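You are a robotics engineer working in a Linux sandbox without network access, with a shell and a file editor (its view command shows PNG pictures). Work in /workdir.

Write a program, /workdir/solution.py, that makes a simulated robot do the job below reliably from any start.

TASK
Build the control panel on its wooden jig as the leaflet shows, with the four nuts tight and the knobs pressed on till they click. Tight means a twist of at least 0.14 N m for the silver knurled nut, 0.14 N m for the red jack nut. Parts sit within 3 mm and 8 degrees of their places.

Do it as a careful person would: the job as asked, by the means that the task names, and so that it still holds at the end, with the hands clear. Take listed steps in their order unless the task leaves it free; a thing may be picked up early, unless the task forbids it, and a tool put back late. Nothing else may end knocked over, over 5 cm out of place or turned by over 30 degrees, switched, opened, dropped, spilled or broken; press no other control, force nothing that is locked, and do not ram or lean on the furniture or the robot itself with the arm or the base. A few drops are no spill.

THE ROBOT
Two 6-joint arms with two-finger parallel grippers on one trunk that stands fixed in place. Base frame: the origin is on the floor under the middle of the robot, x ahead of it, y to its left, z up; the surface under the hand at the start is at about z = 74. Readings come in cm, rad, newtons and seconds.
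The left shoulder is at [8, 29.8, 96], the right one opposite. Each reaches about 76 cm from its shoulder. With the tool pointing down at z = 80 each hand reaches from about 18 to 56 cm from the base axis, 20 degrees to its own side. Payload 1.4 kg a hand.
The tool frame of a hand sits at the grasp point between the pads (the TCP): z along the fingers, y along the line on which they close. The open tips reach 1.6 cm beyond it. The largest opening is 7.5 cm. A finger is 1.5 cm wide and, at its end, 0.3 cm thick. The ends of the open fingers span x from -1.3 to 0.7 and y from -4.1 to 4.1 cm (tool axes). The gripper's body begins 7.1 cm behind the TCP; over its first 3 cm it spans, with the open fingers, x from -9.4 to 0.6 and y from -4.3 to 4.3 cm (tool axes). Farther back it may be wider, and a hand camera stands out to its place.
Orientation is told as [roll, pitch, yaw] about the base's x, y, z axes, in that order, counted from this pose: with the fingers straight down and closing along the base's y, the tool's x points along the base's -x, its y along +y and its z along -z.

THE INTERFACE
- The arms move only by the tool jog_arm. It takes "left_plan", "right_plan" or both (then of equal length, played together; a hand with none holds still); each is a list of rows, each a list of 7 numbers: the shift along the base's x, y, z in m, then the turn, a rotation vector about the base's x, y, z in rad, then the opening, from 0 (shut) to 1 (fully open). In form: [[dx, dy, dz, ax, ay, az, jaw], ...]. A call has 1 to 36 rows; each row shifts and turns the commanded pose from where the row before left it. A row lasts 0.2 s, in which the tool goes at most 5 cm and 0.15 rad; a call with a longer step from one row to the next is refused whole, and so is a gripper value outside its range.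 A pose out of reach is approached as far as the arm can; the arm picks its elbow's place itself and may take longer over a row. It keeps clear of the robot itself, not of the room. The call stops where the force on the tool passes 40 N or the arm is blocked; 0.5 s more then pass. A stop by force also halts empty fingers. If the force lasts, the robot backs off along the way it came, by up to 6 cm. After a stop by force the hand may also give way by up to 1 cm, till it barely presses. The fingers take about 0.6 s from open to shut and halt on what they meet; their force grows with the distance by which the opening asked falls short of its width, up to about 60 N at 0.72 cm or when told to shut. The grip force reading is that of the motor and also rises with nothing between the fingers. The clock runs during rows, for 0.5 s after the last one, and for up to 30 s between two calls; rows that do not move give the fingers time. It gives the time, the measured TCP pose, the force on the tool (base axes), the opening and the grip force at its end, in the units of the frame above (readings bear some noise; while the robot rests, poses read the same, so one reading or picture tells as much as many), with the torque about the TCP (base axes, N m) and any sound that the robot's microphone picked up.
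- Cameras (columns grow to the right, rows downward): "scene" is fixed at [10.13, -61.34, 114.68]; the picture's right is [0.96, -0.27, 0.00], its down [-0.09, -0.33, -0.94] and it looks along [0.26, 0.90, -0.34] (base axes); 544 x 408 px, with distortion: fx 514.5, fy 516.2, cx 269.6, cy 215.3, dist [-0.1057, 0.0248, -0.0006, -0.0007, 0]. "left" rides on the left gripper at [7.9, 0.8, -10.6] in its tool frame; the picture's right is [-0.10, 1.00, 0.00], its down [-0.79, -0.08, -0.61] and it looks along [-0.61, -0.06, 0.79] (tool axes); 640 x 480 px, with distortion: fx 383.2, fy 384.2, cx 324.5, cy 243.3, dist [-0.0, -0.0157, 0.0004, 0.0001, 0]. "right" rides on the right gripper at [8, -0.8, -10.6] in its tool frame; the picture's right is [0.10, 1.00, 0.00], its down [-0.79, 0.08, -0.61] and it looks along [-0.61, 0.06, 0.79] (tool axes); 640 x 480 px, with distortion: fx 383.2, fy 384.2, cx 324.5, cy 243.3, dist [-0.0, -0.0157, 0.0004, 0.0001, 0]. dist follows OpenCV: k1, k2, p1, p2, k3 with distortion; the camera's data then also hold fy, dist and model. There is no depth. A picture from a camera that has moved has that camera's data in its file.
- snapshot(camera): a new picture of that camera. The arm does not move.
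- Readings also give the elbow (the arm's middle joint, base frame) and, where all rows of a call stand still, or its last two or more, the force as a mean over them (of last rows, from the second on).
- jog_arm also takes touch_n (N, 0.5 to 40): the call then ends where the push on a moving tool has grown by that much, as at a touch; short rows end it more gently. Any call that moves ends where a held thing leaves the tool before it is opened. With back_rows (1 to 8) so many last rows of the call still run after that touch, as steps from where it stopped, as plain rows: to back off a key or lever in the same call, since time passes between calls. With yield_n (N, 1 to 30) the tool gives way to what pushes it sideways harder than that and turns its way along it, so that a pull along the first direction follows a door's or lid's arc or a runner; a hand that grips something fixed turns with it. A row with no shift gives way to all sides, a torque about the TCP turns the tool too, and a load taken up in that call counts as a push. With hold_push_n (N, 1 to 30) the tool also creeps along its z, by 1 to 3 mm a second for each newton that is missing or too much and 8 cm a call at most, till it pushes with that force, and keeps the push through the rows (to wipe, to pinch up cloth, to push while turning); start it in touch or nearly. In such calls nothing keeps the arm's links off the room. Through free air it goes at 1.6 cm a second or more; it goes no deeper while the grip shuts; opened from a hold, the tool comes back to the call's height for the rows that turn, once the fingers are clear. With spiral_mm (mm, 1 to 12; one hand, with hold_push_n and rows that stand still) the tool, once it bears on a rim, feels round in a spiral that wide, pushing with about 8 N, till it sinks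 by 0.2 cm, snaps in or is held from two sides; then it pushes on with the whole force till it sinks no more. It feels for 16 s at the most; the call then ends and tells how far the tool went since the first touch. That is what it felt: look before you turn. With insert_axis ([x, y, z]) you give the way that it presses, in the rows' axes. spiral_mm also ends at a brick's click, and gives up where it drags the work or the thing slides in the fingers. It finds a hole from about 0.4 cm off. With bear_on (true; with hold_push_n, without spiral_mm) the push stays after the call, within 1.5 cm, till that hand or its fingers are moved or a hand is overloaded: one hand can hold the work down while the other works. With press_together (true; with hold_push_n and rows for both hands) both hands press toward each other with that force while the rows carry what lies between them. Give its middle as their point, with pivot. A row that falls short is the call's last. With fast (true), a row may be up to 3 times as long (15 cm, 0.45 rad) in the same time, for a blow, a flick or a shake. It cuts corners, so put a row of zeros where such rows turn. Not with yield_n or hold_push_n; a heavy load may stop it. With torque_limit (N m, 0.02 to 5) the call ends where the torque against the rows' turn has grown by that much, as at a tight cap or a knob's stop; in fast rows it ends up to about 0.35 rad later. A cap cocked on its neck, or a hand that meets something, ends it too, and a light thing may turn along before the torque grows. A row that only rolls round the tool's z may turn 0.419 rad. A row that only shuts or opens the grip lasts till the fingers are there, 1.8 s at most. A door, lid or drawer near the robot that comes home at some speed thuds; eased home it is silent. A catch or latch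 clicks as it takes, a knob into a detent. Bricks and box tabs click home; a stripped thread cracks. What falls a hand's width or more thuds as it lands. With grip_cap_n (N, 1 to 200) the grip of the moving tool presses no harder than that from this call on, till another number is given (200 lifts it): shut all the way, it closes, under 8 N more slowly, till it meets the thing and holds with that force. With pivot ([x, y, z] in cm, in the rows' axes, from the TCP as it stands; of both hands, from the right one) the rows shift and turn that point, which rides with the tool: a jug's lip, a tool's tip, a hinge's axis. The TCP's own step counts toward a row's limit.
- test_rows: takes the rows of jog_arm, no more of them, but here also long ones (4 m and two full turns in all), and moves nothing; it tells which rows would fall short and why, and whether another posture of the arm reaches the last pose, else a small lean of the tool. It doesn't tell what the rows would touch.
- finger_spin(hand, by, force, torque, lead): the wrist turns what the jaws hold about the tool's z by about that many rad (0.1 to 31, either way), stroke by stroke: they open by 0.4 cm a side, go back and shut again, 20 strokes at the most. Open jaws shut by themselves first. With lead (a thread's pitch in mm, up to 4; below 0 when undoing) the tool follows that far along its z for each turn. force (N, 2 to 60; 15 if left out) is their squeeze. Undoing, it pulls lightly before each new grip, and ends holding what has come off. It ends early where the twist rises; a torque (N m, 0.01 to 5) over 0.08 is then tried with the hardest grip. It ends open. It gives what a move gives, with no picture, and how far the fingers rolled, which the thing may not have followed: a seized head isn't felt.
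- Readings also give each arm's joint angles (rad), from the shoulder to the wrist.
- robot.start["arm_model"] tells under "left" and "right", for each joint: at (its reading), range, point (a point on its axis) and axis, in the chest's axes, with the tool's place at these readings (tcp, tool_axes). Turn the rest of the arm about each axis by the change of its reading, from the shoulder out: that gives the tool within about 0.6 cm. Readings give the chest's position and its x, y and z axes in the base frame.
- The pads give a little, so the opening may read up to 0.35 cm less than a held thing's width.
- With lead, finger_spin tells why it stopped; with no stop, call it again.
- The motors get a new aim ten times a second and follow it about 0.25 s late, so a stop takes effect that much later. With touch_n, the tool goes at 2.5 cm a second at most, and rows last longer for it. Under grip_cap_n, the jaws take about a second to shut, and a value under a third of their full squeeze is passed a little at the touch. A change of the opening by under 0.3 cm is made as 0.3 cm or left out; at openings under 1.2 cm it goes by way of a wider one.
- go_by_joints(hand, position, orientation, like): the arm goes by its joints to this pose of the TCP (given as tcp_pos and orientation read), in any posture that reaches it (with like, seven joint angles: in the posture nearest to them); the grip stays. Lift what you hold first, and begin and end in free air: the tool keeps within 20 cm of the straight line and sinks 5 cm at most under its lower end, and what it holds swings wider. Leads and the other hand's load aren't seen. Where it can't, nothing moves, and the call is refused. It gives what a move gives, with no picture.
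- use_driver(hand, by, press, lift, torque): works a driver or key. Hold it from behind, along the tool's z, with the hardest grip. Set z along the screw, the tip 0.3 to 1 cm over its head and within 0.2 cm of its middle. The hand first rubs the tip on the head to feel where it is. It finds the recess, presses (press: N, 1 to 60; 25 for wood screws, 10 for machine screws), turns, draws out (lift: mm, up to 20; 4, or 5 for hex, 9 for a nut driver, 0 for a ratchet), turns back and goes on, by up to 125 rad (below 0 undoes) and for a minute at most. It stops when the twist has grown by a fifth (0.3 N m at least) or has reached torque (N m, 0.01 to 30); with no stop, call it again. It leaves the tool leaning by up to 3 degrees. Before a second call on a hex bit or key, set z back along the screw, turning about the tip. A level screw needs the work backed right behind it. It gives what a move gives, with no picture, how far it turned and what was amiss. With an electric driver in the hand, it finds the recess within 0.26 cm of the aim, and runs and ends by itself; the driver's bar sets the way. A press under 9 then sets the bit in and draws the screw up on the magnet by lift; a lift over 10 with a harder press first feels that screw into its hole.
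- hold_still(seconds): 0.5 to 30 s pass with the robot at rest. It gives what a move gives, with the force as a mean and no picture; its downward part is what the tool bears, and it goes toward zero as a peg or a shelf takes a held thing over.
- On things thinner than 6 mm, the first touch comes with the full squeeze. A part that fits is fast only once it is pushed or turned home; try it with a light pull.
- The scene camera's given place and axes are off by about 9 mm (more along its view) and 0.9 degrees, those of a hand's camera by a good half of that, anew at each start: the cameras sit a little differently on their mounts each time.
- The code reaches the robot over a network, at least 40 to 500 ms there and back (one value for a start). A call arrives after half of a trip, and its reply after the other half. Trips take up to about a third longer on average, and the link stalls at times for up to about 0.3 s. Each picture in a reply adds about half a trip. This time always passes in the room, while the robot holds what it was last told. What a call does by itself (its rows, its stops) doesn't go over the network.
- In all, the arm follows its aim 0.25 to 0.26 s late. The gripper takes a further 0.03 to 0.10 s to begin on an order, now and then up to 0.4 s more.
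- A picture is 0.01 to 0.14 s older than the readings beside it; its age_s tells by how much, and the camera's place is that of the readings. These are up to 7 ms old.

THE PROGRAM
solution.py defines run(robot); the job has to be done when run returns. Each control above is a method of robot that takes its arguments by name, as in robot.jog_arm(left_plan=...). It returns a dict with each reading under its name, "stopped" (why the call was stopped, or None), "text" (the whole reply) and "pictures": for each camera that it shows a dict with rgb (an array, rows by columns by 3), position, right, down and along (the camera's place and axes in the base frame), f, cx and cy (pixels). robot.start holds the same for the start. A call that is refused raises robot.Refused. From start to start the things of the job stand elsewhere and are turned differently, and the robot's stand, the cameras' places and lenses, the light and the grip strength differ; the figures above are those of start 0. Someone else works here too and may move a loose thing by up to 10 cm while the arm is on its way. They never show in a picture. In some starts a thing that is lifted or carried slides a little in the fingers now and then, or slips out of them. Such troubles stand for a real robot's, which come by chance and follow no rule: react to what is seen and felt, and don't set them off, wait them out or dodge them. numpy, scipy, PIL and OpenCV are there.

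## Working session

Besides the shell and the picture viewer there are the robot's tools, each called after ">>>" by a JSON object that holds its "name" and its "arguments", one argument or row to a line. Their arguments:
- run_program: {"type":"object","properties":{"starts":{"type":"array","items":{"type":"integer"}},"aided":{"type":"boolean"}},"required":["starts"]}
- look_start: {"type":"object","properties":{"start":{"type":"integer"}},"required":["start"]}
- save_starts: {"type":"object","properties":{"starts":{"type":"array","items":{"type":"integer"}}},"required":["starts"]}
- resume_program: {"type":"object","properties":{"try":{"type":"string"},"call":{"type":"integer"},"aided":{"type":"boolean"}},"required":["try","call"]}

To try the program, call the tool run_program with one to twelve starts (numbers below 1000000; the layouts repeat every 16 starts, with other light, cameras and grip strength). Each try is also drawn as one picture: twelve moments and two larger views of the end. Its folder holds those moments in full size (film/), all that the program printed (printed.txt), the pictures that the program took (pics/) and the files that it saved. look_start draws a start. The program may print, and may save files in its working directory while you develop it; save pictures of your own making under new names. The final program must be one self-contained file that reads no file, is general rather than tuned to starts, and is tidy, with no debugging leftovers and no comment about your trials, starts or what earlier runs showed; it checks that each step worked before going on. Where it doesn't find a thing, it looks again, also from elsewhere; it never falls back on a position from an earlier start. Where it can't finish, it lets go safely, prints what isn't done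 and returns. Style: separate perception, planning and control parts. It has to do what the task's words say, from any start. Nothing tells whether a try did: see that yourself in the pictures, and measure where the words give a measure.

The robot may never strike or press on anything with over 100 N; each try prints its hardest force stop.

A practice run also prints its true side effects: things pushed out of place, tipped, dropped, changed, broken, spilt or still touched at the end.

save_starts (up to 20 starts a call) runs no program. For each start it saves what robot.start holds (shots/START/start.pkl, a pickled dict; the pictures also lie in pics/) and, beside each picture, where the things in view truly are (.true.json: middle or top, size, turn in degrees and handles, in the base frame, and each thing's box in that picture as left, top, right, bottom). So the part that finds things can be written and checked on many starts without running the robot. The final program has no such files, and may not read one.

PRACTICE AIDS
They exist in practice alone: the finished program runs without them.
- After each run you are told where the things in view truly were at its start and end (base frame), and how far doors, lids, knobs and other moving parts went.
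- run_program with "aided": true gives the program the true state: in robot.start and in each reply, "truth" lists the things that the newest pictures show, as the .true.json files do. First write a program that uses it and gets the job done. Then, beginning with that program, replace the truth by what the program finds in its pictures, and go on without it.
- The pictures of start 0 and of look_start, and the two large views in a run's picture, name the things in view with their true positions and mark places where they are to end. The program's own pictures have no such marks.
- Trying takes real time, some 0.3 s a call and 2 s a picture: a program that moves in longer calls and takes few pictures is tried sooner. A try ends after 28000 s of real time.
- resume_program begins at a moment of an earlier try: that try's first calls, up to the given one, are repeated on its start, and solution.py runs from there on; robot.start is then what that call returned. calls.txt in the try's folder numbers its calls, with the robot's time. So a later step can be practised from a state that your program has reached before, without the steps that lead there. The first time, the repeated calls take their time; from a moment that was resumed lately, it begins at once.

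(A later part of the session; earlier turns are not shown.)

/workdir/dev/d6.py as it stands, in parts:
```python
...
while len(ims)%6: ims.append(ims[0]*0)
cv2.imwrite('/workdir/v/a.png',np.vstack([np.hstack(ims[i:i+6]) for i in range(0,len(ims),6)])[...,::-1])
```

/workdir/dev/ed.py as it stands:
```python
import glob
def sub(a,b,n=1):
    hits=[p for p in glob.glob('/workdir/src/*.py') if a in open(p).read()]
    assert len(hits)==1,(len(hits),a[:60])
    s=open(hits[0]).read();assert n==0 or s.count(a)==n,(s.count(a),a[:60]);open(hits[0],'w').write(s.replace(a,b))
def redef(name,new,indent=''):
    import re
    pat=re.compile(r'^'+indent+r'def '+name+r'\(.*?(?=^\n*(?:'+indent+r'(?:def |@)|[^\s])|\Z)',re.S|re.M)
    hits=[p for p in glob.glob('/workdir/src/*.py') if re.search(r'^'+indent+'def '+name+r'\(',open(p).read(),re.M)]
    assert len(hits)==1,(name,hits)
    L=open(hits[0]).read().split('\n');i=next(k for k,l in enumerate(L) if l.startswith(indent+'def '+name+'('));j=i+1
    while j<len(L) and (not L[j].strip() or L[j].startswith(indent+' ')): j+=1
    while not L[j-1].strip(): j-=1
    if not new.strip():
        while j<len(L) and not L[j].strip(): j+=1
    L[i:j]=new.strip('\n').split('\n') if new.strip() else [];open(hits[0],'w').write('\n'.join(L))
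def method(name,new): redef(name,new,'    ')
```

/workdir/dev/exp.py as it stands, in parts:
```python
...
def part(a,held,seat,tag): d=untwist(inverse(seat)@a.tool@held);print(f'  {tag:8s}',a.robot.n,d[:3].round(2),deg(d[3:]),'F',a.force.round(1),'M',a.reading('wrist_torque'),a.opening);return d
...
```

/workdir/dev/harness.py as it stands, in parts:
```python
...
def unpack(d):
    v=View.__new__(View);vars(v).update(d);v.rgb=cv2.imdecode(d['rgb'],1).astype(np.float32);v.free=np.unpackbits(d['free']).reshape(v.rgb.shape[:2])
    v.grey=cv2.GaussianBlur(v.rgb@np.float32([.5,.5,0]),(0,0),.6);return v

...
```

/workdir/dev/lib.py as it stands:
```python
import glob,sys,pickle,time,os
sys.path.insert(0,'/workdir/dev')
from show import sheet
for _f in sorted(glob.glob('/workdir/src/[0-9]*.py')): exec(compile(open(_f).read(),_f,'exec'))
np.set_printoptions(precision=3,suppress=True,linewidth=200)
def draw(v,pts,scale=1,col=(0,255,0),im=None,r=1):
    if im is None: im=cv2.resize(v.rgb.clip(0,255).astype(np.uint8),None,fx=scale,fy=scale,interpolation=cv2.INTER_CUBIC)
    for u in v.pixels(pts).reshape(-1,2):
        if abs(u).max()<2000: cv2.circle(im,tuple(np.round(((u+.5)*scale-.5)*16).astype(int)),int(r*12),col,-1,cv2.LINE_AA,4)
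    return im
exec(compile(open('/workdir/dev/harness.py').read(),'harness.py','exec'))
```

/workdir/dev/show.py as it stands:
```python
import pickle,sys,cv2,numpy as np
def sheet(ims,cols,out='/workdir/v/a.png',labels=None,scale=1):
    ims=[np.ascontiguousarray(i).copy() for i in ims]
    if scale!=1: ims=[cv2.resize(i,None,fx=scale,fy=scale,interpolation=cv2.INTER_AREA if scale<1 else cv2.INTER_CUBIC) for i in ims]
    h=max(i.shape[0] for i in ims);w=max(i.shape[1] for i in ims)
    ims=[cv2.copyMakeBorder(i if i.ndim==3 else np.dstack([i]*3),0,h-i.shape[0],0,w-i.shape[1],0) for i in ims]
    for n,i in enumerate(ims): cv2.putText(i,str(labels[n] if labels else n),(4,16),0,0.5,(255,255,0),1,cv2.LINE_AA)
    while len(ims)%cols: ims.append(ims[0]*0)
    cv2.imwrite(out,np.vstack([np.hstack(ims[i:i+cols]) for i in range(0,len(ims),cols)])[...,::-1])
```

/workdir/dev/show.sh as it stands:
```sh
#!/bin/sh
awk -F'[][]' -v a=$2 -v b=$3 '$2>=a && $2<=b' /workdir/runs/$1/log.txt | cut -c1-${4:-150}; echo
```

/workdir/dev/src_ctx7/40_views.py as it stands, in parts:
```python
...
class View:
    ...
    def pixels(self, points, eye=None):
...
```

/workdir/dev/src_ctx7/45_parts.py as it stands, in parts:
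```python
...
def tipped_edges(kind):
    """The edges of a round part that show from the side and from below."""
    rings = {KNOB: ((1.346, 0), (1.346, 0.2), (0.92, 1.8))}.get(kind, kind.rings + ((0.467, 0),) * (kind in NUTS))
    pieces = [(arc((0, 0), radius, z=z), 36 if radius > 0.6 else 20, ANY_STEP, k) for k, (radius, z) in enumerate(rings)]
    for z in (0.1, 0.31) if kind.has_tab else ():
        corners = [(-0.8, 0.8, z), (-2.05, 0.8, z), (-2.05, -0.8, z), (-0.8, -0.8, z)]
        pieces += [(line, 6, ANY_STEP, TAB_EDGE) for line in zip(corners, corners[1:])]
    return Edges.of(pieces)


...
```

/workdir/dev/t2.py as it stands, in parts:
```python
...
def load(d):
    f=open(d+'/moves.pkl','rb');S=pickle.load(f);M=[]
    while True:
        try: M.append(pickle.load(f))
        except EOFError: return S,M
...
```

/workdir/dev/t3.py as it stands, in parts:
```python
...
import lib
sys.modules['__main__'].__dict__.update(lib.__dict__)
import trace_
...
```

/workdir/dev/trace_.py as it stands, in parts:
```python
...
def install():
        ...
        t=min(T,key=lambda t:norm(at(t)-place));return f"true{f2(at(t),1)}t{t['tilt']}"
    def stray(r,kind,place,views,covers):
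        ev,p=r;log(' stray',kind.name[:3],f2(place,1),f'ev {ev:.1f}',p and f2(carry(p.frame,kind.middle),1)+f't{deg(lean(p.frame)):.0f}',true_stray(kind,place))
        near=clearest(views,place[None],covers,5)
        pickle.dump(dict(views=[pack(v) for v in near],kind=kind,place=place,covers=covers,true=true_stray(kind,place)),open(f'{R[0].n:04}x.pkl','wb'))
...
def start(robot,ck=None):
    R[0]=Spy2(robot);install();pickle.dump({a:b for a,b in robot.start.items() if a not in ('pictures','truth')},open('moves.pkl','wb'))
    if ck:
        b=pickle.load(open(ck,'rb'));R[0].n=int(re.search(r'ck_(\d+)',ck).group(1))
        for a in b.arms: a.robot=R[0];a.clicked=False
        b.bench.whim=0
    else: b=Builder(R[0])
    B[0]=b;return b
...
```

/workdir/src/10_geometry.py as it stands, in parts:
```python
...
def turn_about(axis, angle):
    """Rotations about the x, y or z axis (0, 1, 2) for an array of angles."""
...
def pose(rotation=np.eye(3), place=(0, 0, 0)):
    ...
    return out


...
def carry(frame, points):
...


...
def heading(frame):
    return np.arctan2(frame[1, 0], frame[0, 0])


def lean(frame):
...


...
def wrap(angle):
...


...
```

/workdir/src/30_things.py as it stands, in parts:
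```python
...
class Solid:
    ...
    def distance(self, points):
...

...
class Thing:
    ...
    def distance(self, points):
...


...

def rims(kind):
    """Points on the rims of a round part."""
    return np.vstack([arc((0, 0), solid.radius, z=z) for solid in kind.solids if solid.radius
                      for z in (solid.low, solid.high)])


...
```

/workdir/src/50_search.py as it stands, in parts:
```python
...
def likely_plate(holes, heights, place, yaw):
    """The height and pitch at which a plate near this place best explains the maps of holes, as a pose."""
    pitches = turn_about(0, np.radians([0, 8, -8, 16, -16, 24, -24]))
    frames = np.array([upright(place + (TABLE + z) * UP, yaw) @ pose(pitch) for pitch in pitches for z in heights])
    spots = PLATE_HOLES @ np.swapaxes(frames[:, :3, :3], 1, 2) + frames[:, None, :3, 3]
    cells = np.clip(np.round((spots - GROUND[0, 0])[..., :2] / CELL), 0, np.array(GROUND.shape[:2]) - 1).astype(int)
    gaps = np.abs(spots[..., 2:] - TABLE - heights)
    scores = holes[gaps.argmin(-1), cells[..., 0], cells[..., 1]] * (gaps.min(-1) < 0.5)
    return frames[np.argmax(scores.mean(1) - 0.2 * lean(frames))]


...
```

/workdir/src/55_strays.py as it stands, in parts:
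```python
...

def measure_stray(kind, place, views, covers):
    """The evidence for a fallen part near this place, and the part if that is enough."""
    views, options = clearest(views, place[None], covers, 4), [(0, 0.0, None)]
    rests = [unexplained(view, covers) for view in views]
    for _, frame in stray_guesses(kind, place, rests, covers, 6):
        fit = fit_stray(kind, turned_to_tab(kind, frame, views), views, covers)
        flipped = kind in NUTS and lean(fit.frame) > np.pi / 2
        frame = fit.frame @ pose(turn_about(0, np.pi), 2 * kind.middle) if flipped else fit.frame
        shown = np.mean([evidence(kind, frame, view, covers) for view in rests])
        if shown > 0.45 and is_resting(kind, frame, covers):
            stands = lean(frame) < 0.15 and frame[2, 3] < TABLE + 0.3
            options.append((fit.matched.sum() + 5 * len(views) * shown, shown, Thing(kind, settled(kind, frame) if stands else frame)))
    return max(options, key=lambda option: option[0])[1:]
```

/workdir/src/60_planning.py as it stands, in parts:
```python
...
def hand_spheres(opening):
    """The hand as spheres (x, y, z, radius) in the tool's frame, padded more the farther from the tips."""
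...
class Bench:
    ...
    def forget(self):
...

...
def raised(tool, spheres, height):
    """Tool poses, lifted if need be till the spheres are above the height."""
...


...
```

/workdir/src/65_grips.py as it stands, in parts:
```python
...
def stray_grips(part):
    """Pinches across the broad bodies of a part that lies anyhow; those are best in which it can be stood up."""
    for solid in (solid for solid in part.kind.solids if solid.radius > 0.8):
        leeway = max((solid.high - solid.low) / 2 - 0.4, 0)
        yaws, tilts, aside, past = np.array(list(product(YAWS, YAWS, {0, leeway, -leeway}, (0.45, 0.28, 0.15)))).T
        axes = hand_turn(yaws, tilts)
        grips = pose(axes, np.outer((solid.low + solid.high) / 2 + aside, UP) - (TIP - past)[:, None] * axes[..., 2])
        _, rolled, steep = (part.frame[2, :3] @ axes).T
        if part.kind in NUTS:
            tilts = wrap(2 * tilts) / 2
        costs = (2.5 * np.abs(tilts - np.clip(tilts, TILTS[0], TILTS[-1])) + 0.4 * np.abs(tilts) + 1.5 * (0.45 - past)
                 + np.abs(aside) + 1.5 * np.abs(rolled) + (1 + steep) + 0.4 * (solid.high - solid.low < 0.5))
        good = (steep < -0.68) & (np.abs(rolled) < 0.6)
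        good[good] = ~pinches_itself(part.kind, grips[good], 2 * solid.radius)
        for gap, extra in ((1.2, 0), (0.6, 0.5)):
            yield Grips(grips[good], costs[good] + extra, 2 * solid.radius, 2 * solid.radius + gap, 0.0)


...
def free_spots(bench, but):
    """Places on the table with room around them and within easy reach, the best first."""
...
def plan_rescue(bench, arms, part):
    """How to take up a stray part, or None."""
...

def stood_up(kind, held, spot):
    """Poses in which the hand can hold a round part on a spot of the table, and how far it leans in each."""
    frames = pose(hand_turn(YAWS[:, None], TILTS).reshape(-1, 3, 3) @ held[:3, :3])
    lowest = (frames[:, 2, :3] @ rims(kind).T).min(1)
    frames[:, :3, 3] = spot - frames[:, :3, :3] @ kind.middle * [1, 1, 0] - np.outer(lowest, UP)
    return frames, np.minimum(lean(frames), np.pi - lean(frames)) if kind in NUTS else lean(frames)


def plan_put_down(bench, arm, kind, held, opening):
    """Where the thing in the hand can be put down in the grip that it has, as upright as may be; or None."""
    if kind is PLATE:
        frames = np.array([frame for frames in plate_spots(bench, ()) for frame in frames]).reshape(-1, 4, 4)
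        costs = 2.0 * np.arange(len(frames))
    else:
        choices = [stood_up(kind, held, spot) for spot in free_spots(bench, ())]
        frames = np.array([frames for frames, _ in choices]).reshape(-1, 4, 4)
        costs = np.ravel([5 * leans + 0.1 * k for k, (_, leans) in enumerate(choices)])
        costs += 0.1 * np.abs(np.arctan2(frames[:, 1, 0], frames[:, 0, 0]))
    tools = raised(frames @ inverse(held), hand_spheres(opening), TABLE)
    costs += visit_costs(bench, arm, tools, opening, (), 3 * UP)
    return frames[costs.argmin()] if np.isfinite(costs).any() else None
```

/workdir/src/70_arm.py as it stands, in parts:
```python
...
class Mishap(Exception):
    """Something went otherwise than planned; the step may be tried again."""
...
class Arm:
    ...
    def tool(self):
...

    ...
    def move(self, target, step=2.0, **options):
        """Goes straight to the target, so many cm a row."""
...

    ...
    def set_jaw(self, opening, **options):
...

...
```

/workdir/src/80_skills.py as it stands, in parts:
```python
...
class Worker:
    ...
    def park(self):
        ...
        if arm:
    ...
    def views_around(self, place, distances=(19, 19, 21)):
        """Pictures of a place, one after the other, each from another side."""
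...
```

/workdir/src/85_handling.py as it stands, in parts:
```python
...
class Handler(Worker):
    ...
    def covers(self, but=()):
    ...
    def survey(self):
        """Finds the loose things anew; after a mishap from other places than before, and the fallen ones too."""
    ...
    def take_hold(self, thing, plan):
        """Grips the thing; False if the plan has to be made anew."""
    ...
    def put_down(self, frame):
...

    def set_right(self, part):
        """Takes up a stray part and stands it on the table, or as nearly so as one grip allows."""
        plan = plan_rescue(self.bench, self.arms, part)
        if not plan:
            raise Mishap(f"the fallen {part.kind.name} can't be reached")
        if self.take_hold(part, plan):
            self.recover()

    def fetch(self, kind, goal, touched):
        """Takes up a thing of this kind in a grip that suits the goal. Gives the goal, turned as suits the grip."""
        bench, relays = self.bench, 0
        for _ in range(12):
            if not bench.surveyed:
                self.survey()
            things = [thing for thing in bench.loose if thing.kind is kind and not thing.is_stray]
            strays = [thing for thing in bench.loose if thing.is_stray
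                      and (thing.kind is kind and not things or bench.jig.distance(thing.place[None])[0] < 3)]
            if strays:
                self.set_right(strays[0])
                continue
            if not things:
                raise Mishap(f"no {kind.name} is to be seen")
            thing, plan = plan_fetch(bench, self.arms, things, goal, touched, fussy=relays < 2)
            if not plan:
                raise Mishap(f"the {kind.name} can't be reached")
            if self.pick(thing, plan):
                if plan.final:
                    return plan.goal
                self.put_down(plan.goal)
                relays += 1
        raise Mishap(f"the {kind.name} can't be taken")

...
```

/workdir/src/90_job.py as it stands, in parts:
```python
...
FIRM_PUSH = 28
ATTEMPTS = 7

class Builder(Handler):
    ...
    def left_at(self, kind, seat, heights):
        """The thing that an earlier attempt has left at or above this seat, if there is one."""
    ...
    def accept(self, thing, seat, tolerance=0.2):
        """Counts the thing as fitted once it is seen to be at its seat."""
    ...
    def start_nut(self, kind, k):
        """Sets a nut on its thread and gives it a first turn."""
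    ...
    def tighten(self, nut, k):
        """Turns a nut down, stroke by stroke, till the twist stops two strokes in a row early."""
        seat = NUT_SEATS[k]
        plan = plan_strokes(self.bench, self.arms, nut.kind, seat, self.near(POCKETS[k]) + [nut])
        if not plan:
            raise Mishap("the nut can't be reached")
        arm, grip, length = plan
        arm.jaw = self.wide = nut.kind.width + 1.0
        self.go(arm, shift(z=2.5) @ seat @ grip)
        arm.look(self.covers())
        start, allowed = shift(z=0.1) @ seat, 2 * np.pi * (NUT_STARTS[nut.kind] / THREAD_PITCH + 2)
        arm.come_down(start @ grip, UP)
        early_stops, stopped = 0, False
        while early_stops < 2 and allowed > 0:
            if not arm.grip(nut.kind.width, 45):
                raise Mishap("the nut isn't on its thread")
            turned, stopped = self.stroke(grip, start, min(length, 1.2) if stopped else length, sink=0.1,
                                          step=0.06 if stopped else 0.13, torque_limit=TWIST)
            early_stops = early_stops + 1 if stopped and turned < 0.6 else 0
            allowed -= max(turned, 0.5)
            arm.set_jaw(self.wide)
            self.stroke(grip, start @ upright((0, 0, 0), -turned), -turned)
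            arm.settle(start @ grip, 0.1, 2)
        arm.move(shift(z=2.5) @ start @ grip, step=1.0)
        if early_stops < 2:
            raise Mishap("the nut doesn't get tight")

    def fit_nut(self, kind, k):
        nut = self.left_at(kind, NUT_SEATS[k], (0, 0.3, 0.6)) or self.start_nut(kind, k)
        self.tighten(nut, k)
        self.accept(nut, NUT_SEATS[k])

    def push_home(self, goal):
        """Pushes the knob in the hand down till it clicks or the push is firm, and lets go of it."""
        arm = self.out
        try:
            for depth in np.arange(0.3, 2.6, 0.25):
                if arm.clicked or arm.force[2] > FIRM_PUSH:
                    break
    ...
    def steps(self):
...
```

>>> {"name": "run_program", "arguments": {
  "starts": [401,402,405,412],
  "aided": true
}}

```text
start 401: the program ran to its end; ended at 2026 s after 963 calls; force stops 0; side effects: none; picture: runs/041_start401/film.png
truly, at the start (base frame, cm): large volume potentiometer middle [28.6, 19.2, 75.8], turned -40.0 degrees; large volume potentiometer middle [47.6, 23.7, 75.8], turned 153.0 degrees; blue tone potentiometer middle [45.4, 4.2, 75.8], turned 82.0 degrees; black jack socket middle [48.5, 17.4, 75.0], turned 115.0 degrees; tapered control panel middle [27.1, 2.8, 75.1], turned -91.0 degrees; silver knurled nut middle [38.4, -9.8, 74.4], turned -130.0 degrees; silver knurled nut middle [43.5, -10.1, 74.4], turned 166.0 degrees; silver knurled nut middle [49.4, -16.4, 74.4], turned 10.0 degrees; red jack nut middle [52.6, 2.4, 74.4], turned 45.0 degrees; black skirted knob middle [47.2, -2.0, 74.9], turned 159.0 degrees; black skirted knob middle [41.2, 22.4, 74.9], turned -114.0 degrees; black skirted knob middle [50.1, 10.8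, 74.9], turned 34.0 degrees; steel pole piece middle [32.0, -23.0, 75.8], turned -90.0 degrees; steel pole piece middle [36.0, -23.0, 75.8], turned -90.0 degrees; steel pole piece middle [40.0, -23.0, 75.8], turned -90.0 degrees; steel pole piece middle [32.0, -27.0, 75.8], turned -90.0 degrees
truly, at the end (base frame, cm): large volume potentiometer middle [38.4, 11.6, 77.7], turned -92.0 degrees; tapered control panel middle [39.0, 5.0, 77.4], turned -90.0 degrees; silver knurled nut middle [39.0, 11.6, 77.9], turned -161.0 degrees; red jack nut middle [39.0, -1.6, 77.9], turned 32.0 degrees; black skirted knob middle [39.0, 2.8, 79.4], turned -175.0 degrees; black skirted knob middle [39.0, 11.6, 79.4], turned 124.0 degrees; green pickup base middle [26.3, -40.5, 76.2], turned -90.0 degrees; steel pole piece middle [32.0, -27.0, 75.8], turned -90.0 degrees; steel pole piece middle [36.0, -27.0, 75.8], turned -90.0 degrees; grey bar magnet middle [27.5, -56.5, 74.4], turned -90.0 degrees; grey bar magnet middle [32.5, -56.5, 74.4], turned -90.0 degrees; steel pole piece middle [40.0, -27.0, 75.8], turned -90.0 degrees; steel pole piece middle [32.0, -23.0, 75.8], turned -90.0 degrees; steel pole piece middle [36.0, -23.0, 75.8], turned -90.0 degrees; wound coil middle [39.0, -57.0, 74.7], turned -90.0 degrees; red pickup cover middle [49.0, -40.5, 75.4], turned -90.0 degrees
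Mishap: let go of volume potentiometer
Mishap: the silver nut is no longer where it was
Mishap: let go of knob
Mishap: let go of knob
done 963

start 402: the program ran to its end; ended at 3471 s after 1453 calls; force stops 0; side effects: none; picture: runs/041_start402/film.png
truly, at the start (base frame, cm): large volume potentiometer middle [54.8, 13.9, 75.8], turned 125.0 degrees; large volume potentiometer middle [39.3, 18.8, 75.8], turned 161.0 degrees; blue tone potentiometer middle [49.4, 23.4, 75.8], turned -155.0 degrees; black jack socket middle [49.1, 13.2, 75.0], turned -8.0 degrees; tapered control panel middle [32.0, 5.0, 75.1], turned -90.0 degrees; silver knurled nut middle [26.6, -4.0, 74.4], turned -92.0 degrees; silver knurled nut middle [48.7, -10.1, 74.4], turned -16.0 degrees; silver knurled nut middle [47.2, 18.6, 74.4], turned -70.0 degrees; red jack nut middle [37.9, 5.5, 74.4], turned 40.0 degrees; black skirted knob middle [52.3, -0.6, 74.9], turned 54.0 degrees; black skirted knob middle [32.7, 17.3, 74.9], turned -179.0 degrees; black skirted knob middle [57.6, 6.3, 74.9], turned -93.0 degrees; steel pole piece middle [37.0, -23.0, 75.8], turned -90.0 degrees; steel pole piece middle [41.0, -23.0, 75.8], turned -90.0 degrees; steel pole piece middle [37.0, -27.0, 75.8], turned -90.0 degrees; steel pole piece middle [45.0, -23.0, 75.8], turned -90.0 degrees
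truly, at the end (base frame, cm): large volume potentiometer middle [43.5, 7.2, 77.7], turned -93.0 degrees; blue tone potentiometer middle [43.5, 2.8, 77.7], turned -93.0 degrees; black jack socket middle [43.4, -1.6, 76.9], turned -92.0 degrees; tapered control panel middle [44.1, 5.0, 77.4], turned -90.0 degrees; silver knurled nut middle [44.1, 2.7, 77.9], turned -18.0 degrees; silver knurled nut middle [44.0, 7.1, 77.9], turned 7.0 degrees; red jack nut middle [44.0, -1.6, 77.9], turned -80.0 degrees; black skirted knob middle [44.0, 7.1, 79.4], turned 64.0 degrees; black skirted knob middle [44.0, 11.5, 79.4], turned -179.0 degrees; black skirted knob middle [44.1, 2.7, 79.4], turned -83.0 degrees; green pickup base middle [31.3, -40.5, 76.2], turned -90.0 degrees; grey bar magnet middle [32.5, -56.5, 74.4], turned -90.0 degrees; steel pole piece middle [37.0, -27.0, 75.8], turned -90.0 degrees; grey bar magnet middle [37.5, -56.5, 74.4], turned -90.0 degrees; steel pole piece middle [41.0, -27.0, 75.8], turned -90.0 degrees; steel pole piece middle [37.0, -23.0, 75.8], turned -90.0 degrees
Mishap: let go of volume potentiometer
Mishap: let go of volume potentiometer
Mishap: let go of jack socket
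Mishap: no jack socket is to be seen
Mishap: let go of silver nut
Mishap: let go of red nut
done 1453

start 405: the program ran to its end; ended at 2256 s after 1024 calls; force stops 0; side effects: none; picture: runs/041_start405/film.png
truly, at the start (base frame, cm): large volume potentiometer middle [35.4, 12.0, 75.8], turned -135.0 degrees; large volume potentiometer middle [41.3, 16.1, 75.8], turned -159.0 degrees; blue tone potentiometer middle [26.7, 7.1, 75.8], turned -108.0 degrees; black jack socket middle [59.4, 14.6, 75.0], turned -7.0 degrees; tapered control panel middle [33.1, -7.6, 74.9], turned -53.0 degrees; silver knurled nut middle [47.8, 13.1, 74.4], turned -67.0 degrees; silver knurled nut middle [32.2, -19.7, 74.4], turned -158.0 degrees; silver knurled nut middle [54.7, -0.3, 74.4], turned -131.0 degrees; red jack nut middle [47.8, -23.2, 74.4], turned -165.0 degrees; black skirted knob middle [37.0, 5.3, 74.9], turned -119.0 degrees; black skirted knob middle [56.2, -7.1, 74.9], turned 107.0 degrees; black skirted knob middle [48.8, 4.2, 74.9], turned -2.0 degrees; steel pole piece middle [37.0, -28.0, 75.8], turned -90.0 degrees; steel pole piece middle [41.0, -28.0, 75.8], turned -90.0 degrees; steel pole piece middle [45.0, -28.0, 75.8], turned -90.0 degrees; steel pole piece middle [37.0, -32.0, 75.8], turned -90.0 degrees
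truly, at the end (base frame, cm): large volume potentiometer middle [43.4, 2.2, 77.7], turned -92.0 degrees; blue tone potentiometer middle [43.5, -2.2, 77.7], turned -92.0 degrees; black jack socket middle [43.3, -6.6, 76.9], turned -93.0 degrees; tapered control panel middle [44.0, 0.0, 77.4], turned -89.0 degrees; silver knurled nut middle [44.0, -2.3, 77.9], turned -119.0 degrees; red jack nut middle [44.0, -6.7, 77.9], turned -148.0 degrees; black skirted knob middle [43.9, 6.6, 79.4], turned -150.0 degrees; black skirted knob middle [43.9, 2.2, 79.4], turned 127.0 degrees; black skirted knob middle [44.0, -2.3, 79.4], turned -42.0 degrees; green pickup base middle [31.3, -45.5, 76.2], turned -90.0 degrees; steel pole piece middle [37.0, -32.0, 75.8], turned -90.0 degrees; steel pole piece middle [41.0, -32.0, 75.8], turned -90.0 degrees; steel pole piece middle [37.0, -28.0, 75.8], turned -90.0 degrees; short spreader middle [46.0, 45.8, 76.4], turned 0.0 degrees; steel pole piece middle [41.0, -28.0, 75.8], turned -90.0 degrees; steel pole piece middle [45.0, -32.0, 75.8], turned -90.0 degrees
Mishap: stopped in row 5 (left hand): the held thing left the tool; the commanded pose is now the measured one
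Mishap: let go of volume potentiometer
Mishap: let go of silver nut
Mishap: let go of silver nut
Mishap: let go of knob
done 1024

start 412: the program ran to its end; ended at 3348 s after 1282 calls; force stops 0; side effects: none; picture: runs/041_start412/film.png
truly, at the start (base frame, cm): large volume potentiometer middle [32.9, 25.6, 75.8], turned 37.0 degrees; large volume potentiometer middle [29.6, -7.9, 75.8], turned -144.0 degrees; blue tone potentiometer middle [52.8, 24.6, 75.8], turned -151.0 degrees; black jack socket middle [43.1, 28.9, 75.0], turned -117.0 degrees; tapered control panel middle [26.5, 11.6, 75.1], turned -93.0 degrees; silver knurled nut middle [46.8, 6.1, 74.4], turned 118.0 degrees; silver knurled nut middle [32.1, 11.9, 74.4], turned -133.0 degrees; silver knurled nut middle [40.6, -9.8, 74.4], turned -107.0 degrees; red jack nut middle [44.2, 17.4, 74.4], turned -18.0 degrees; black skirted knob middle [50.7, 13.1, 74.9], turned 83.0 degrees; black skirted knob middle [37.9, -5.1, 74.9], turned 154.0 degrees; black skirted knob middle [27.1, 27.7, 74.9], turned 20.0 degrees; steel pole piece middle [32.0, -18.0, 75.8], turned -90.0 degrees; steel pole piece middle [36.0, -18.0, 75.8], turned -90.0 degrees; steel pole piece middle [40.0, -18.0, 75.8], turned -90.0 degrees; steel pole piece middle [32.0, -22.0, 75.8], turned -90.0 degrees
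truly, at the end (base frame, cm): large volume potentiometer middle [38.4, 12.2, 77.7], turned -93.0 degrees; large volume potentiometer middle [38.5, 16.6, 77.7], turned -93.0 degrees; blue tone potentiometer middle [38.4, 7.8, 77.7], turned -91.0 degrees; black jack socket middle [38.4, 3.4, 76.9], turned -93.0 degrees; tapered control panel middle [39.1, 10.0, 77.4], turned -90.0 degrees; silver knurled nut middle [39.1, 16.5, 77.9], turned -117.0 degrees; silver knurled nut middle [39.0, 7.8, 77.9], turned -154.0 degrees; silver knurled nut middle [39.0, 12.1, 77.9], turned -75.0 degrees; red jack nut middle [44.2, 17.4, 74.4], turned -18.0 degrees; black skirted knob middle [50.7, 13.1, 74.9], turned 83.0 degrees; black skirted knob middle [27.1, 27.7, 74.9], turned 20.0 degrees; green pickup base middle [26.3, -35.5, 76.2], turned -90.0 degrees; grey bar magnet middle [27.5, -51.5, 74.4], turned -90.0 degrees; grey bar magnet middle [32.5, -51.5, 74.4], turned -90.0 degrees; wound coil middle [39.0, -52.0, 74.7], turned -90.0 degrees; short spreader middle [41.0, 55.8, 76.4], turned 0.0 degrees
Mishap: let go of tone potentiometer
Mishap: let go of silver nut
Mishap: let go of silver nut
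Mishap: the nut doesn't get tight
Mishap: the nut doesn't get tight
Mishap: the nut doesn't get tight
Mishap: the nut doesn't get tight
Mishap: the nut doesn't get tight
Mishap: the nut doesn't get tight
FAILED silver nut at hole 3 1282
```

```bash
cd /workdir; cat > dev/rec.sh <<'E'
#!/bin/sh
# the recovery-related lines of a batch
for d in /workdir/runs/$1*; do echo "== ${d##*/}"; grep -E "LET GO|MISHAP|stray|put down|survey.*(!|missing .)|Traceback|Error" $d/log.txt | grep -v "MISHAP let go" | sed -E 's/survey( [a-z]{3}\([^)]*\)( |$))*/survey /; s/ [a-z]{3}\([-0-9]+ [-0-9]+\)( |$)/ /g; s/ [a-z]{3}\([-0-9]+ [-0-9]+\)( |$)/ /g;s/[a-z]{3}\([-0-9]+ [-0-9]+\) //g' | cut -c1-120; done
E
chmod +x dev/rec.sh; dev/rec.sh 041; dev/show.sh 041_start412 660 830 | grep -v "seated" | head -60
```

```text
== 041_start401
[105] LET GO volume potentiometer (4.6 12.4 4.0)
[328] MISHAP the silver nut is no longer where it was
[638] LET GO knob (0.9 6.5 4.5)
[737] LET GO knob (0.9 -2.4 4.4)
[816]  stray kno (9.2 4.7 -1.4) ev 2.1 (9.1 4.6 -1.3)t172 true(9.1 4.7 -1.6)t180
[816] survey  kno(9 5)! missing
[824]  put down (-3.7 -15.6 -1.2)lean 85 tilt 45
[901]  stray kno (-2.8 -14.7 -1.6) ev 2.4 (-2.9 -14.6 -1.3)t98 true(-2.9 -14.6 -1.4)t99
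[901] survey  kno(-4 -15)! missing
[909]  put down (0.6 -15.1 -1.9)lean 25 tilt 35
== 041_start402
[87] LET GO volume potentiometer (0.9 6.7 1.8)
[168]  stray vol (2.2 8.3 1.6) ev 9.8 (2.1 8.4 1.8)t0 true(2.4 8.9 1.8)t0
[168] survey vol(2 8)! missing
[176]  put down (-9.0 -13.0 -2.5)lean 0 tilt 0
[247] LET GO volume potentiometer (-0.7 -0.1 2.0)
[326]  stray vol (-7.6 0.7 -1.4) ev 4.5 (-7.1 -0.7 -1.3)t90 true(-7.4 -1.2 -1.4)t90
[326] survey vol(-5 -1)! missing
[334]  put down (-9.4 -13.3 -2.2)lean 15 tilt 35
[413] LET GO jack socket (3.1 -1.0 4.5)
[493]  stray jac (16.3 10.7 -1.4) ev 0.0 None true(17.2 10.9 -1.7)t132
[499]  stray jac (1.5 -2.7 1.8) ev 0.0 None true(17.2 10.9 -1.7)t132
[506]  stray jac (-1.4 1.6 1.2) ev 0.0 None true(17.2 10.9 -1.7)t132
[515]  stray jac (15.2 1.2 0.6) ev 0.0 None true(17.2 10.9 -1.7)t132
[523]  stray jac (-16.4 -19.9 -1.0) ev 0.0 None true(17.2 10.9 -1.7)t132
[523] survey missing jac
[523] MISHAP no jack socket is to be seen
[602]  stray jac (16.4 9.6 -1.6) ev 3.2 (16.6 10.6 -1.4)t131 true(17.2 10.9 -1.7)t132
[602] survey jac(17 11)! missing
[610]  put down (-9.6 -12.3 -1.7)lean 55 tilt 45
[689]  stray jac (-3.7 -15.3 -1.6) ev 4.1 (-4.3 -15.5 -1.4)t140 true(-3.8 -15.4 -1.9)t140
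[689] survey jac(-4 -15)! missing
[696]  put down (-8.3 -13.6 -1.6)lean 65 tilt 35
[786] LET GO silver nut (0.7 6.5 4.0)
[863]  stray sil (1.2 8.0 1.6) ev 4.1 (1.2 7.8 1.4)t1 true(1.2 7.8 1.4)t0
[863] survey sil(1 8)! missing
[869]  put down (-9.0 -10.0 -2.5)lean 0 tilt 0
[1243] LET GO red nut (-9.1 -10.2 -0.3)
== 041_start405
[88] MISHAP stopped in row 5 (left hand): the held thing left the tool; the commanded pose is now the measured one
[151] LET GO volume potentiometer (1.0 2.2 2.0)
[231]  stray vol (-1.7 4.3 2.0) ev 10.0 (-1.5 4.4 1.8)t0 true(-2.1 4.5 1.8)t0
[231] survey vol(-2 4)! missing
[239]  put down (-9.0 11.0 -2.5)lean 0 tilt 0
[366] LET GO silver nut (0.8 6.6 4.1)
[446]  stray sil (1.5 7.7 1.2) ev 2.9 (1.4 7.9 1.4)t3 true(1.5 7.9 1.4)t0
[446] survey sil(1 8)! missing
[454]  put down (-9.0 11.0 -2.5)lean 0 tilt 0
[598] LET GO silver nut (-0.5 -6.5 4.2)
[937] LET GO knob (1.3 2.1 4.1)
== 041_start412
[122] LET GO tone potentiometer (6.5 3.8 2.8)
[344] LET GO silver nut (0.7 2.2 4.1)
[426]  stray sil (-3.3 2.3 0.6) ev 3.4 (-3.2 2.3 0.4)t3 true(-3.2 2.4 0.4)t0
[426] survey sil(-3 2)! missing
[434]  put down (-4.0 -20.0 -2.5)lean 0 tilt 0
[581] LET GO silver nut (0.7 -2.4 4.2)
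[662]  stray sil (-0.0 -3.7 1.2) ev 3.2 (-0.0 -3.8 1.4)t30 true(-0.1 -3.8 1.4)t180
[662] survey sil(0 -4)! missing
[671]  put down (-4.0 -20.0 -2.5)lean 0 tilt 10
[809] MISHAP the nut doesn't get tight
[906] MISHAP the nut doesn't get tight
[1000] MISHAP the nut doesn't get tight
[1099] MISHAP the nut doesn't get tight
[1187] MISHAP the nut doesn't get tight
[1280] MISHAP the nut doesn't get tight
[662]  stray sil (-0.0 -3.7 1.2) ev 3.2 (-0.0 -3.8 1.4)t30 true(-0.1 -3.8 1.4)t180
[662] survey red(6 7) kno(-11 18) kno(-0 -15) kno(13 3) sil(0 -4)! missing
[662] relay silver nut (0.2 -3.8 1.0) left cost 2.3 yaw -73 tilt -1 out(0.0 0.0 4.5)
[665]  again 0.39 (0.07 -0.06 -0.04) jig 1 err(0.3 0.0 -0.0)
[669]  down (-0.02 -0.05 0.05) F(1 -1 0) M0.00 o2.92
[670]  shut F(-1 0 1) M0.00 o1.76
[671]  put down (-4.0 -20.0 -2.5)lean 0 tilt 10
[673]  held 0.48/0.00 (0.01 0.03 0.02)(0 -0 -0) jig 0 (0.00 0.00 0.00) err(0.0 0.2 -0.3)
[675]  down (-0.12 -0.07 0.14) F(-1 2 4) M0.01 o1.74
[703] survey red(6 7) sil(-4 -20) kno(-11 18) kno(13 3) kno(-0 -15) missing
[703] pick silver nut (-3.7 -20.5 -2.5) left cost 1.0 yaw -50 tilt 10 out(0.0 0.0 4.5)
[706]  again 0.62 (-0.02 0.04 0.02) jig 0 err(-0.0 0.1 0.0)
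[710]  down (0.02 -0.05 0.23) F(-0 0 0) M0.04 o2.94
[711]  shut F(1 -0 1) M0.01 o1.64
[713]  held 0.70/0.00 (0.04 -0.06 -0.01)(1 1 -0) jig 0 (0.00 0.00 0.00) err(-0.0 -0.0 -0.1)
[716]  held 0.78/0.00 (-0.02 0.02 0.02)(-3 -2 0) jig 1 (-0.05 -0.05 0.02) err(-0.0 0.0 0.0)
[721]   load z2.30 (0.02 0.04 0.09)(0 0 -0) F(-0 -1 1) M0.02 o1.64
[723]  held 0.76/0.00 (0.03 -0.04 -0.03)(-1 -1 0) jig 1 (0.00 -0.00 0.03) err(0.1 0.0 -0.1)
[725]   load z1.40 (0.03 0.01 0.02)(-0 -0 -0) F(-1 0 0) M0.01 o1.64
[726]   stroke 1.30/1.30 F(0 -1 -0) M0.06 o1.64
[728] strokes ('left', np.float64(-5.0), np.float64(3.3))
[734]  down (0.06 0.05 -0.03) F(0 0 0) M0.02 o2.64
[736]   stroke 3.30/3.32 F(1 -2 2) M0.02 o1.64
[742]   stroke 3.31/3.32 F(0 -1 0) M0.05 o1.68
[746]   stroke 3.31/3.32 F(0 -1 3) M0.04 o1.64
[750]   stroke 3.31/3.32 F(1 -2 2) M0.02 o1.64
[754]   stroke 3.31/3.32 F(-2 1 2) M0.06 o1.66
[758]   stroke 3.31/3.32 F(-2 1 0) M0.04 o1.68
[764]   stroke 3.31/3.32 F(1 -1 0) M-0.03 o1.64
[768]   stroke 3.31/3.32 F(1 -2 3) M0.04 o1.64
[774]   stroke 3.30/3.32 F(-0 -2 6) M0.06 o1.66
[780]   stroke 3.31/3.32 F(2 -1 2) M0.00 o1.66
[784]   stroke 3.31/3.32 F(2 -1 4) M-0.01 o1.62
[788]   stroke 3.31/3.32 F(-1 2 -0) M0.01 o1.64
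[792]   stroke 3.31/3.32 F(1 -1 1) M0.00 o1.68
[796]   stroke 3.31/3.32 F(1 -1 2) M0.02 o1.64
[800]   stroke 3.31/3.32 F(1 -0 2) M0.03 o1.60
[806]   stroke 3.31/3.32 F(-0 -2 3) M0.03 o1.66
[809] MISHAP the nut doesn't get tight
[817] strokes ('left', np.float64(5.0), np.float64(3.3))
[823]  down (-0.02 0.06 0.00) F(-2 1 -0) M0.00 o2.66
[825]   stroke 3.31/3.32 F(2 -0 5) M0.04 o1.64
```

```bash
cd /workdir/dev; ls ../runs/041_start412/*.pkl | sed 's/.*\///' | tr '\n' ' ' | cut -c1-900; cat > t5.py <<'E'
from lib import *
import lib
sys.modules['__main__'].__dict__.update(lib.__dict__)
ims=[]
for f in sys.argv[1:]:
    D=pickle.load(open('/workdir/runs/'+f+'.pkl','rb'));v=unpack(D['view']);c=v.pixels(carry(D['frame'],D['kind'].middle)[None])[0]
    im=cv2.getRectSubPix(v.rgb,(76,76),tuple(c.astype(float))).clip(0,255).astype(np.uint8);im=cv2.resize(im,None,fx=4,fy=4,interpolation=cv2.INTER_CUBIC)
    cv2.putText(im,f[-9:],(2,12),0,.45,(255,255,0),1);ims.append(im)
while len(ims)%4: ims.append(ims[0]*0)
cv2.imwrite('/workdir/v/a.png',np.vstack([np.hstack(ims[i:i+4]) for i in range(0,len(ims),4)])[...,::-1])
E
grep -E "again|held" ../runs/041_start412/log.txt | awk -F'[][]' '$2>560 && $2<730' | cut -c1-40
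```

```text
0079a.pkl 0085h.pkl 0088h.pkl 0095s.pkl 0097a.pkl 0103h.pkl 0106h.pkl 0114s.pkl 0116a.pkl 0121h.pkl 0127s.pkl 0129s.pkl 0131s.pkl 0159a.pkl 0166h.pkl 0169h.pkl 0175s.pkl 0177a.pkl 0184h.pkl 0187h.pkl 0194s.pkl 0196a.pkl 0203h.pkl 0206h.pkl 0213h.pkl 0223h.pkl 0230s.pkl 0232a.pkl 0239h.pkl 0242h.pkl 0249h.pkl 0333s.pkl 0336a.pkl 0342h.pkl 0349s.pkl 0351s.pkl 0355s.pkl 0426x.pkl 0429a.pkl 0437h.pkl 0472a.pkl 0479h.pkl 0482h.pkl 0489h.pkl 0571s.pkl 0574a.pkl 0579h.pkl 0586s.pkl 0589s.pkl 0591s.pkl 0662x.pkl 0665a.pkl 0673h.pkl 0706a.pkl 0713h.pkl 0716h.pkl 0723h.pkl 0812s.pkl 0815s.pkl 0817s.pkl 0909s.pkl 0912s.pkl 0914s.pkl 1003s.pkl 1006s.pkl 1008s.pkl 1102s.pkl 1105s.pkl 1107s.pkl 1190s.pkl 1193s.pkl 1195s.pkl ck_0.pkl ck_114.pkl ck_1280.pkl ck_175.pkl ck_194.pkl ck_230.pkl ck_333.pkl ck_52.pkl ck_571.pkl ck_95.pkl moves.pkl 
[574]  again 0.79 (-0.02 0.01 0.01) jig 
[579]  held 0.73/0.00 (-0.04 -0.01 -0.01
[665]  again 0.39 (0.07 -0.06 -0.04) jig
[673]  held 0.48/0.00 (0.01 0.03 0.02)(0
[706]  again 0.62 (-0.02 0.04 0.02) jig 
[713]  held 0.70/0.00 (0.04 -0.06 -0.01)
[716]  held 0.78/0.00 (-0.02 0.02 0.02)(
[723]  held 0.76/0.00 (0.03 -0.04 -0.03)
```

```bash
cd /workdir/dev; R=041_start412; python t5.py $R/0472a $R/0574a $R/0579h $R/0571s $R/0706a $R/0713h $R/0716h $R/0812s; ./show.sh $R 486 500
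```

```text
[487]   load z2.30 (-0.05 0.04 0.18)(0 0 0) F(0 1 0) M0.00 o1.68
[489]  held 0.82/0.00 (0.01 -0.02 0.01)(-1 -1 -0) jig 1 (-0.01 -0.06 0.01) err(0.0 -0.0 -0.0)
[494]   load z1.40 (0.02 -0.02 0.19)(0 0 -0) F(-2 1 4) M0.02 o1.68
[495]   stroke 1.29/1.30 F(0 -0 8) M0.00 o1.68
[497] strokes ('left', np.float64(5.0), np.float64(3.3))
```

View /workdir/v/a.png

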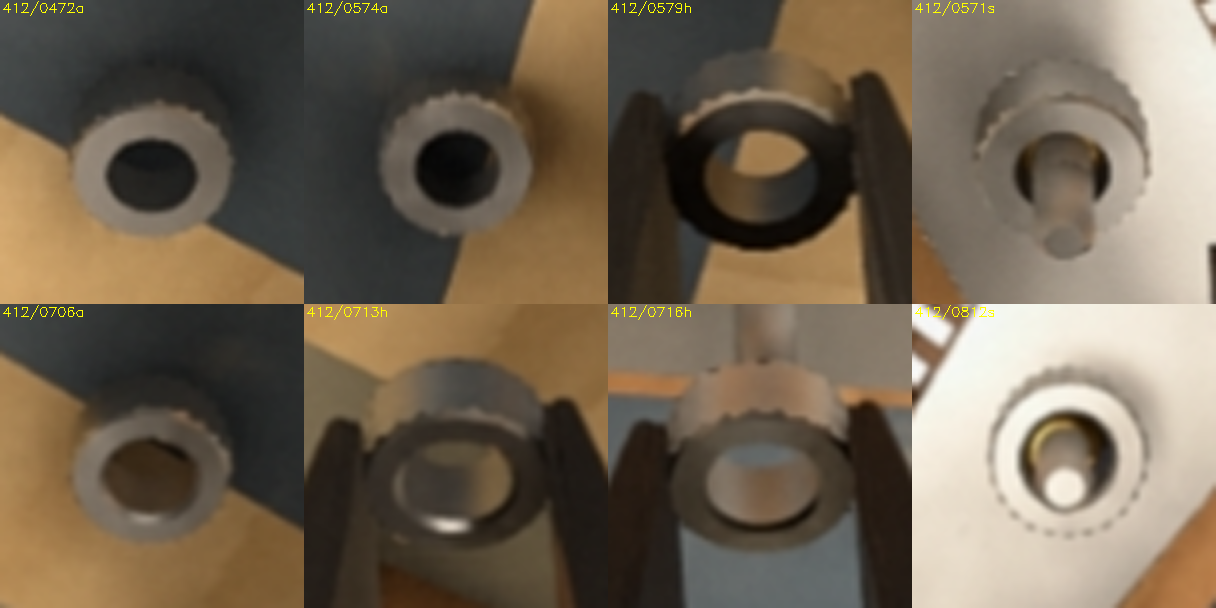

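```bash
cd /workdir/dev; cat > e48.py <<'E'
from ed import *
sub('''def rims(kind):''','''def turned_over(kind, frame):
    return frame @ pose(turn_about(0, np.pi), 2 * kind.middle)


def rims(kind):''')
sub('''        flipped = kind in NUTS and lean(fit.frame) > np.pi / 2
        frame = fit.frame @ pose(turn_about(0, np.pi), 2 * kind.middle) if flipped else fit.frame
''','''        frame = turned_over(kind, fit.frame) if kind in NUTS and fit.frame[:3, 2] @ top < 0 else fit.frame
''')
sub('''def measure_stray(kind, place, views, covers):
    """The evidence for a fallen part near this place, and the part if that is enough."""''','''def measure_stray(kind, place, views, covers, top=UP):
    """The evidence for a fallen part near this place, and the part if that is enough.

    A nut looks much the same either way round, so its top is taken to face more or less toward `top`.
    """''')
sub('''        if part.kind in NUTS:
            tilts = wrap(2 * tilts) / 2
''','')
sub('''def stood_up(kind, held, spot):
    """Poses in which the hand can hold a round part on a spot of the table, and how far it leans in each."""''','''def stood_up(kind, held, spot):
    """Poses in which the hand can hold a round part on a spot of the table."""''')
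sub('''    return frames, np.minimum(lean(frames), np.pi - lean(frames)) if kind in NUTS else lean(frames)
''','''    return frames
''')
sub('''        choices = [stood_up(kind, held, spot) for spot in free_spots(bench, ())]
        frames = np.array([frames for frames, _ in choices]).reshape(-1, 4, 4)
        costs = np.ravel([5 * leans + 0.1 * k for k, (_, leans) in enumerate(choices)])
        costs += 0.1 * np.abs(np.arctan2(frames[:, 1, 0], frames[:, 0, 0]))
''','''        frames = np.array([stood_up(kind, held, spot) for spot in free_spots(bench, ())]).reshape(-1, 4, 4)
        costs = 5 * lean(frames) + np.linspace(0, 0.6, len(frames)) + 0.1 * np.abs(heading(frames))
''')
sub("np.arctan2(frame[1, 0], frame[0, 0])","np.arctan2(frame[..., 1, 0], frame[..., 0, 0])")
method('set_right','''
    def set_right(self, part):
        """Takes up a stray part and stands it on the table, or as nearly so as one grip allows."""
        plan = plan_rescue(self.bench, self.arms, part)
        if not plan:
            raise Mishap(f"the fallen {part.kind.name} can't be reached")
        if self.take_hold(part, plan):
            self.put_away()
            place = carry(part.frame, part.kind.middle)
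            _, found = measure_stray(part.kind, place, list(self.views_around(place)), self.covers([part]), part.frame[:3, 2])
            if not found:
                raise Mishap(f"the {part.kind.name} has rolled away")
            part.frame = found.frame
''')
method('recover','''
    def put_away(self):
        """Lifts the hand clear and puts down what it holds."""
        arm = self.out
        over_jig = self.bench.jig.distance(arm.tool[None, :3, 3] * [1, 1, 0])[0] < 3
        with suppress(OutOfReach):
            arm.move(raised(arm.tool, hand_spheres(arm.opening), CLEAR_OF_ALL if over_jig else TRAVEL_HEIGHT), step=1.0)
        if self.load:
            frame = plan_put_down(self.bench, arm, self.load.kind, self.held, self.wide)
            if frame is None:
                raise Mishap(f"there is no room to put the {self.load.kind.name} down")
            self.put_down(frame)

    def recover(self):
        """Frees the hand after a mishap. Nothing on the table is sure any more."""
        arm = self.out
        if arm:
            if not self.load and arm.jaw == 0:
                arm.set_jaw(min(max(self.wide, arm.opening + 0.8), FULL_OPENING))
            self.put_away()
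        self.bench.forget()
''')
sub('''        """Turns a nut down, stroke by stroke, till the twist stops two strokes in a row early."""''',
    '''        """Turns a nut down, stroke by stroke, till the twist stops two strokes in a row early. Tells whether it did."""''')
sub("2 * np.pi * (NUT_STARTS[nut.kind] / THREAD_PITCH + 2)","2 * np.pi * (NUT_STARTS[nut.kind] / THREAD_PITCH + 4)")
sub('''        if early_stops < 2:
            raise Mishap("the nut doesn't get tight")
''','''        return early_stops >= 2
''')
method('fit_nut','''
    def fit_nut(self, kind, k):
        """A nut that only spins is upside down; as a stray, it gets turned over before the next one is fetched."""
        nut = self.left_at(kind, NUT_SEATS[k], (0, 0.3, 0.6)) or self.start_nut(kind, k)
        if not self.tighten(nut, k):
            nut.frame = turned_over(kind, NUT_SEATS[k])
            nut = self.start_nut(kind, k)
            if not self.tighten(nut, k):
                raise Mishap("the nut doesn't get tight")
        self.accept(nut, NUT_SEATS[k])
''')
sub('''            strays = [thing for thing in bench.loose if thing.is_stray
                      and (thing.kind is kind and not things or bench.jig.distance(thing.place[None])[0] < 3)]
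''','''            strays = [thing for thing in bench.loose if thing.is_stray
                      and (thing.kind is kind or bench.jig.distance(thing.place[None])[0] < 3)]
''')
sub("ATTEMPTS = 7","ATTEMPTS = 9")
sub("kind.rings + ((0.467, 0),) * (kind in NUTS)","kind.rings + ((0.53, 0),) * (kind in NUTS)")
E
python e48.py; sed -i 's/def stray(r,kind,place,views,covers):/def stray(r,kind,place,views,covers,top=None):/' trace_.py
cat > ../solution.py <<'E'
import sys; sys.path.insert(0,'/workdir/dev')
import trace_ as T
def run(robot):
    b=T.start(robot,'/workdir/runs/041_start412/ck_1280.pkl');b.bench.whim=.25
    b.arms[0].state.update(robot.start)
    b.recover();step=list(b.steps())[8][1]
    step();b.park();print('ok')
E
```

```text
(no output)
```

>>> {"name": "resume_program", "arguments": {
  "try": "041_start412",
  "call": 1280,
  "aided": true
}}

```text
start 412: the program ran to its end; ended at 4047 s after 274 calls; force stops 0; side effects: none; picture: runs/042_start412/film.png
truly, at the start (base frame, cm): large volume potentiometer middle [32.9, 25.6, 75.8], turned 37.0 degrees; large volume potentiometer middle [29.6, -7.9, 75.8], turned -144.0 degrees; blue tone potentiometer middle [52.8, 24.6, 75.8], turned -151.0 degrees; black jack socket middle [43.1, 28.9, 75.0], turned -117.0 degrees; tapered control panel middle [26.5, 11.6, 75.1], turned -93.0 degrees; silver knurled nut middle [46.8, 6.1, 74.4], turned 118.0 degrees; silver knurled nut middle [32.1, 11.9, 74.4], turned -133.0 degrees; silver knurled nut middle [40.6, -9.8, 74.4], turned -107.0 degrees; red jack nut middle [44.2, 17.4, 74.4], turned -18.0 degrees; black skirted knob middle [50.7, 13.1, 74.9], turned 83.0 degrees; black skirted knob middle [37.9, -5.1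, 74.9], turned 154.0 degrees; black skirted knob middle [27.1, 27.7, 74.9], turned 20.0 degrees; steel pole piece middle [32.0, -18.0, 75.8], turned -90.0 degrees; steel pole piece middle [36.0, -18.0, 75.8], turned -90.0 degrees; steel pole piece middle [40.0, -18.0, 75.8], turned -90.0 degrees; steel pole piece middle [32.0, -22.0, 75.8], turned -90.0 degrees
truly, at the end (base frame, cm): large volume potentiometer middle [38.4, 12.2, 77.7], turned -92.0 degrees; large volume potentiometer middle [38.3, 16.6, 77.7], turned -92.0 degrees; blue tone potentiometer middle [38.4, 7.8, 77.7], turned -92.0 degrees; black jack socket middle [38.4, 3.4, 76.9], turned -92.0 degrees; tapered control panel middle [39.0, 10.0, 77.4], turned -89.0 degrees; silver knurled nut middle [38.9, 16.5, 77.9], turned -116.0 degrees; silver knurled nut middle [39.0, 7.7, 77.9], turned -83.0 degrees; silver knurled nut middle [38.9, 12.1, 77.9], turned -73.0 degrees; red jack nut middle [44.2, 17.4, 74.4], turned -18.0 degrees; black skirted knob middle [50.7, 13.1, 74.9], turned 83.0 degrees; black skirted knob middle [27.1, 27.7, 74.9], turned 20.0 degrees; green pickup base middle [26.3, -35.5, 76.2], turned -90.0 degrees; grey bar magnet middle [27.5, -51.5, 74.4], turned -90.0 degrees; grey bar magnet middle [32.5, -51.5, 74.4], turned -90.0 degrees; wound coil middle [39.0, -52.0, 74.7], turned -90.0 degrees; short spreader middle [41.0, 55.8, 76.4], turned 0.0 degrees
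ok
```

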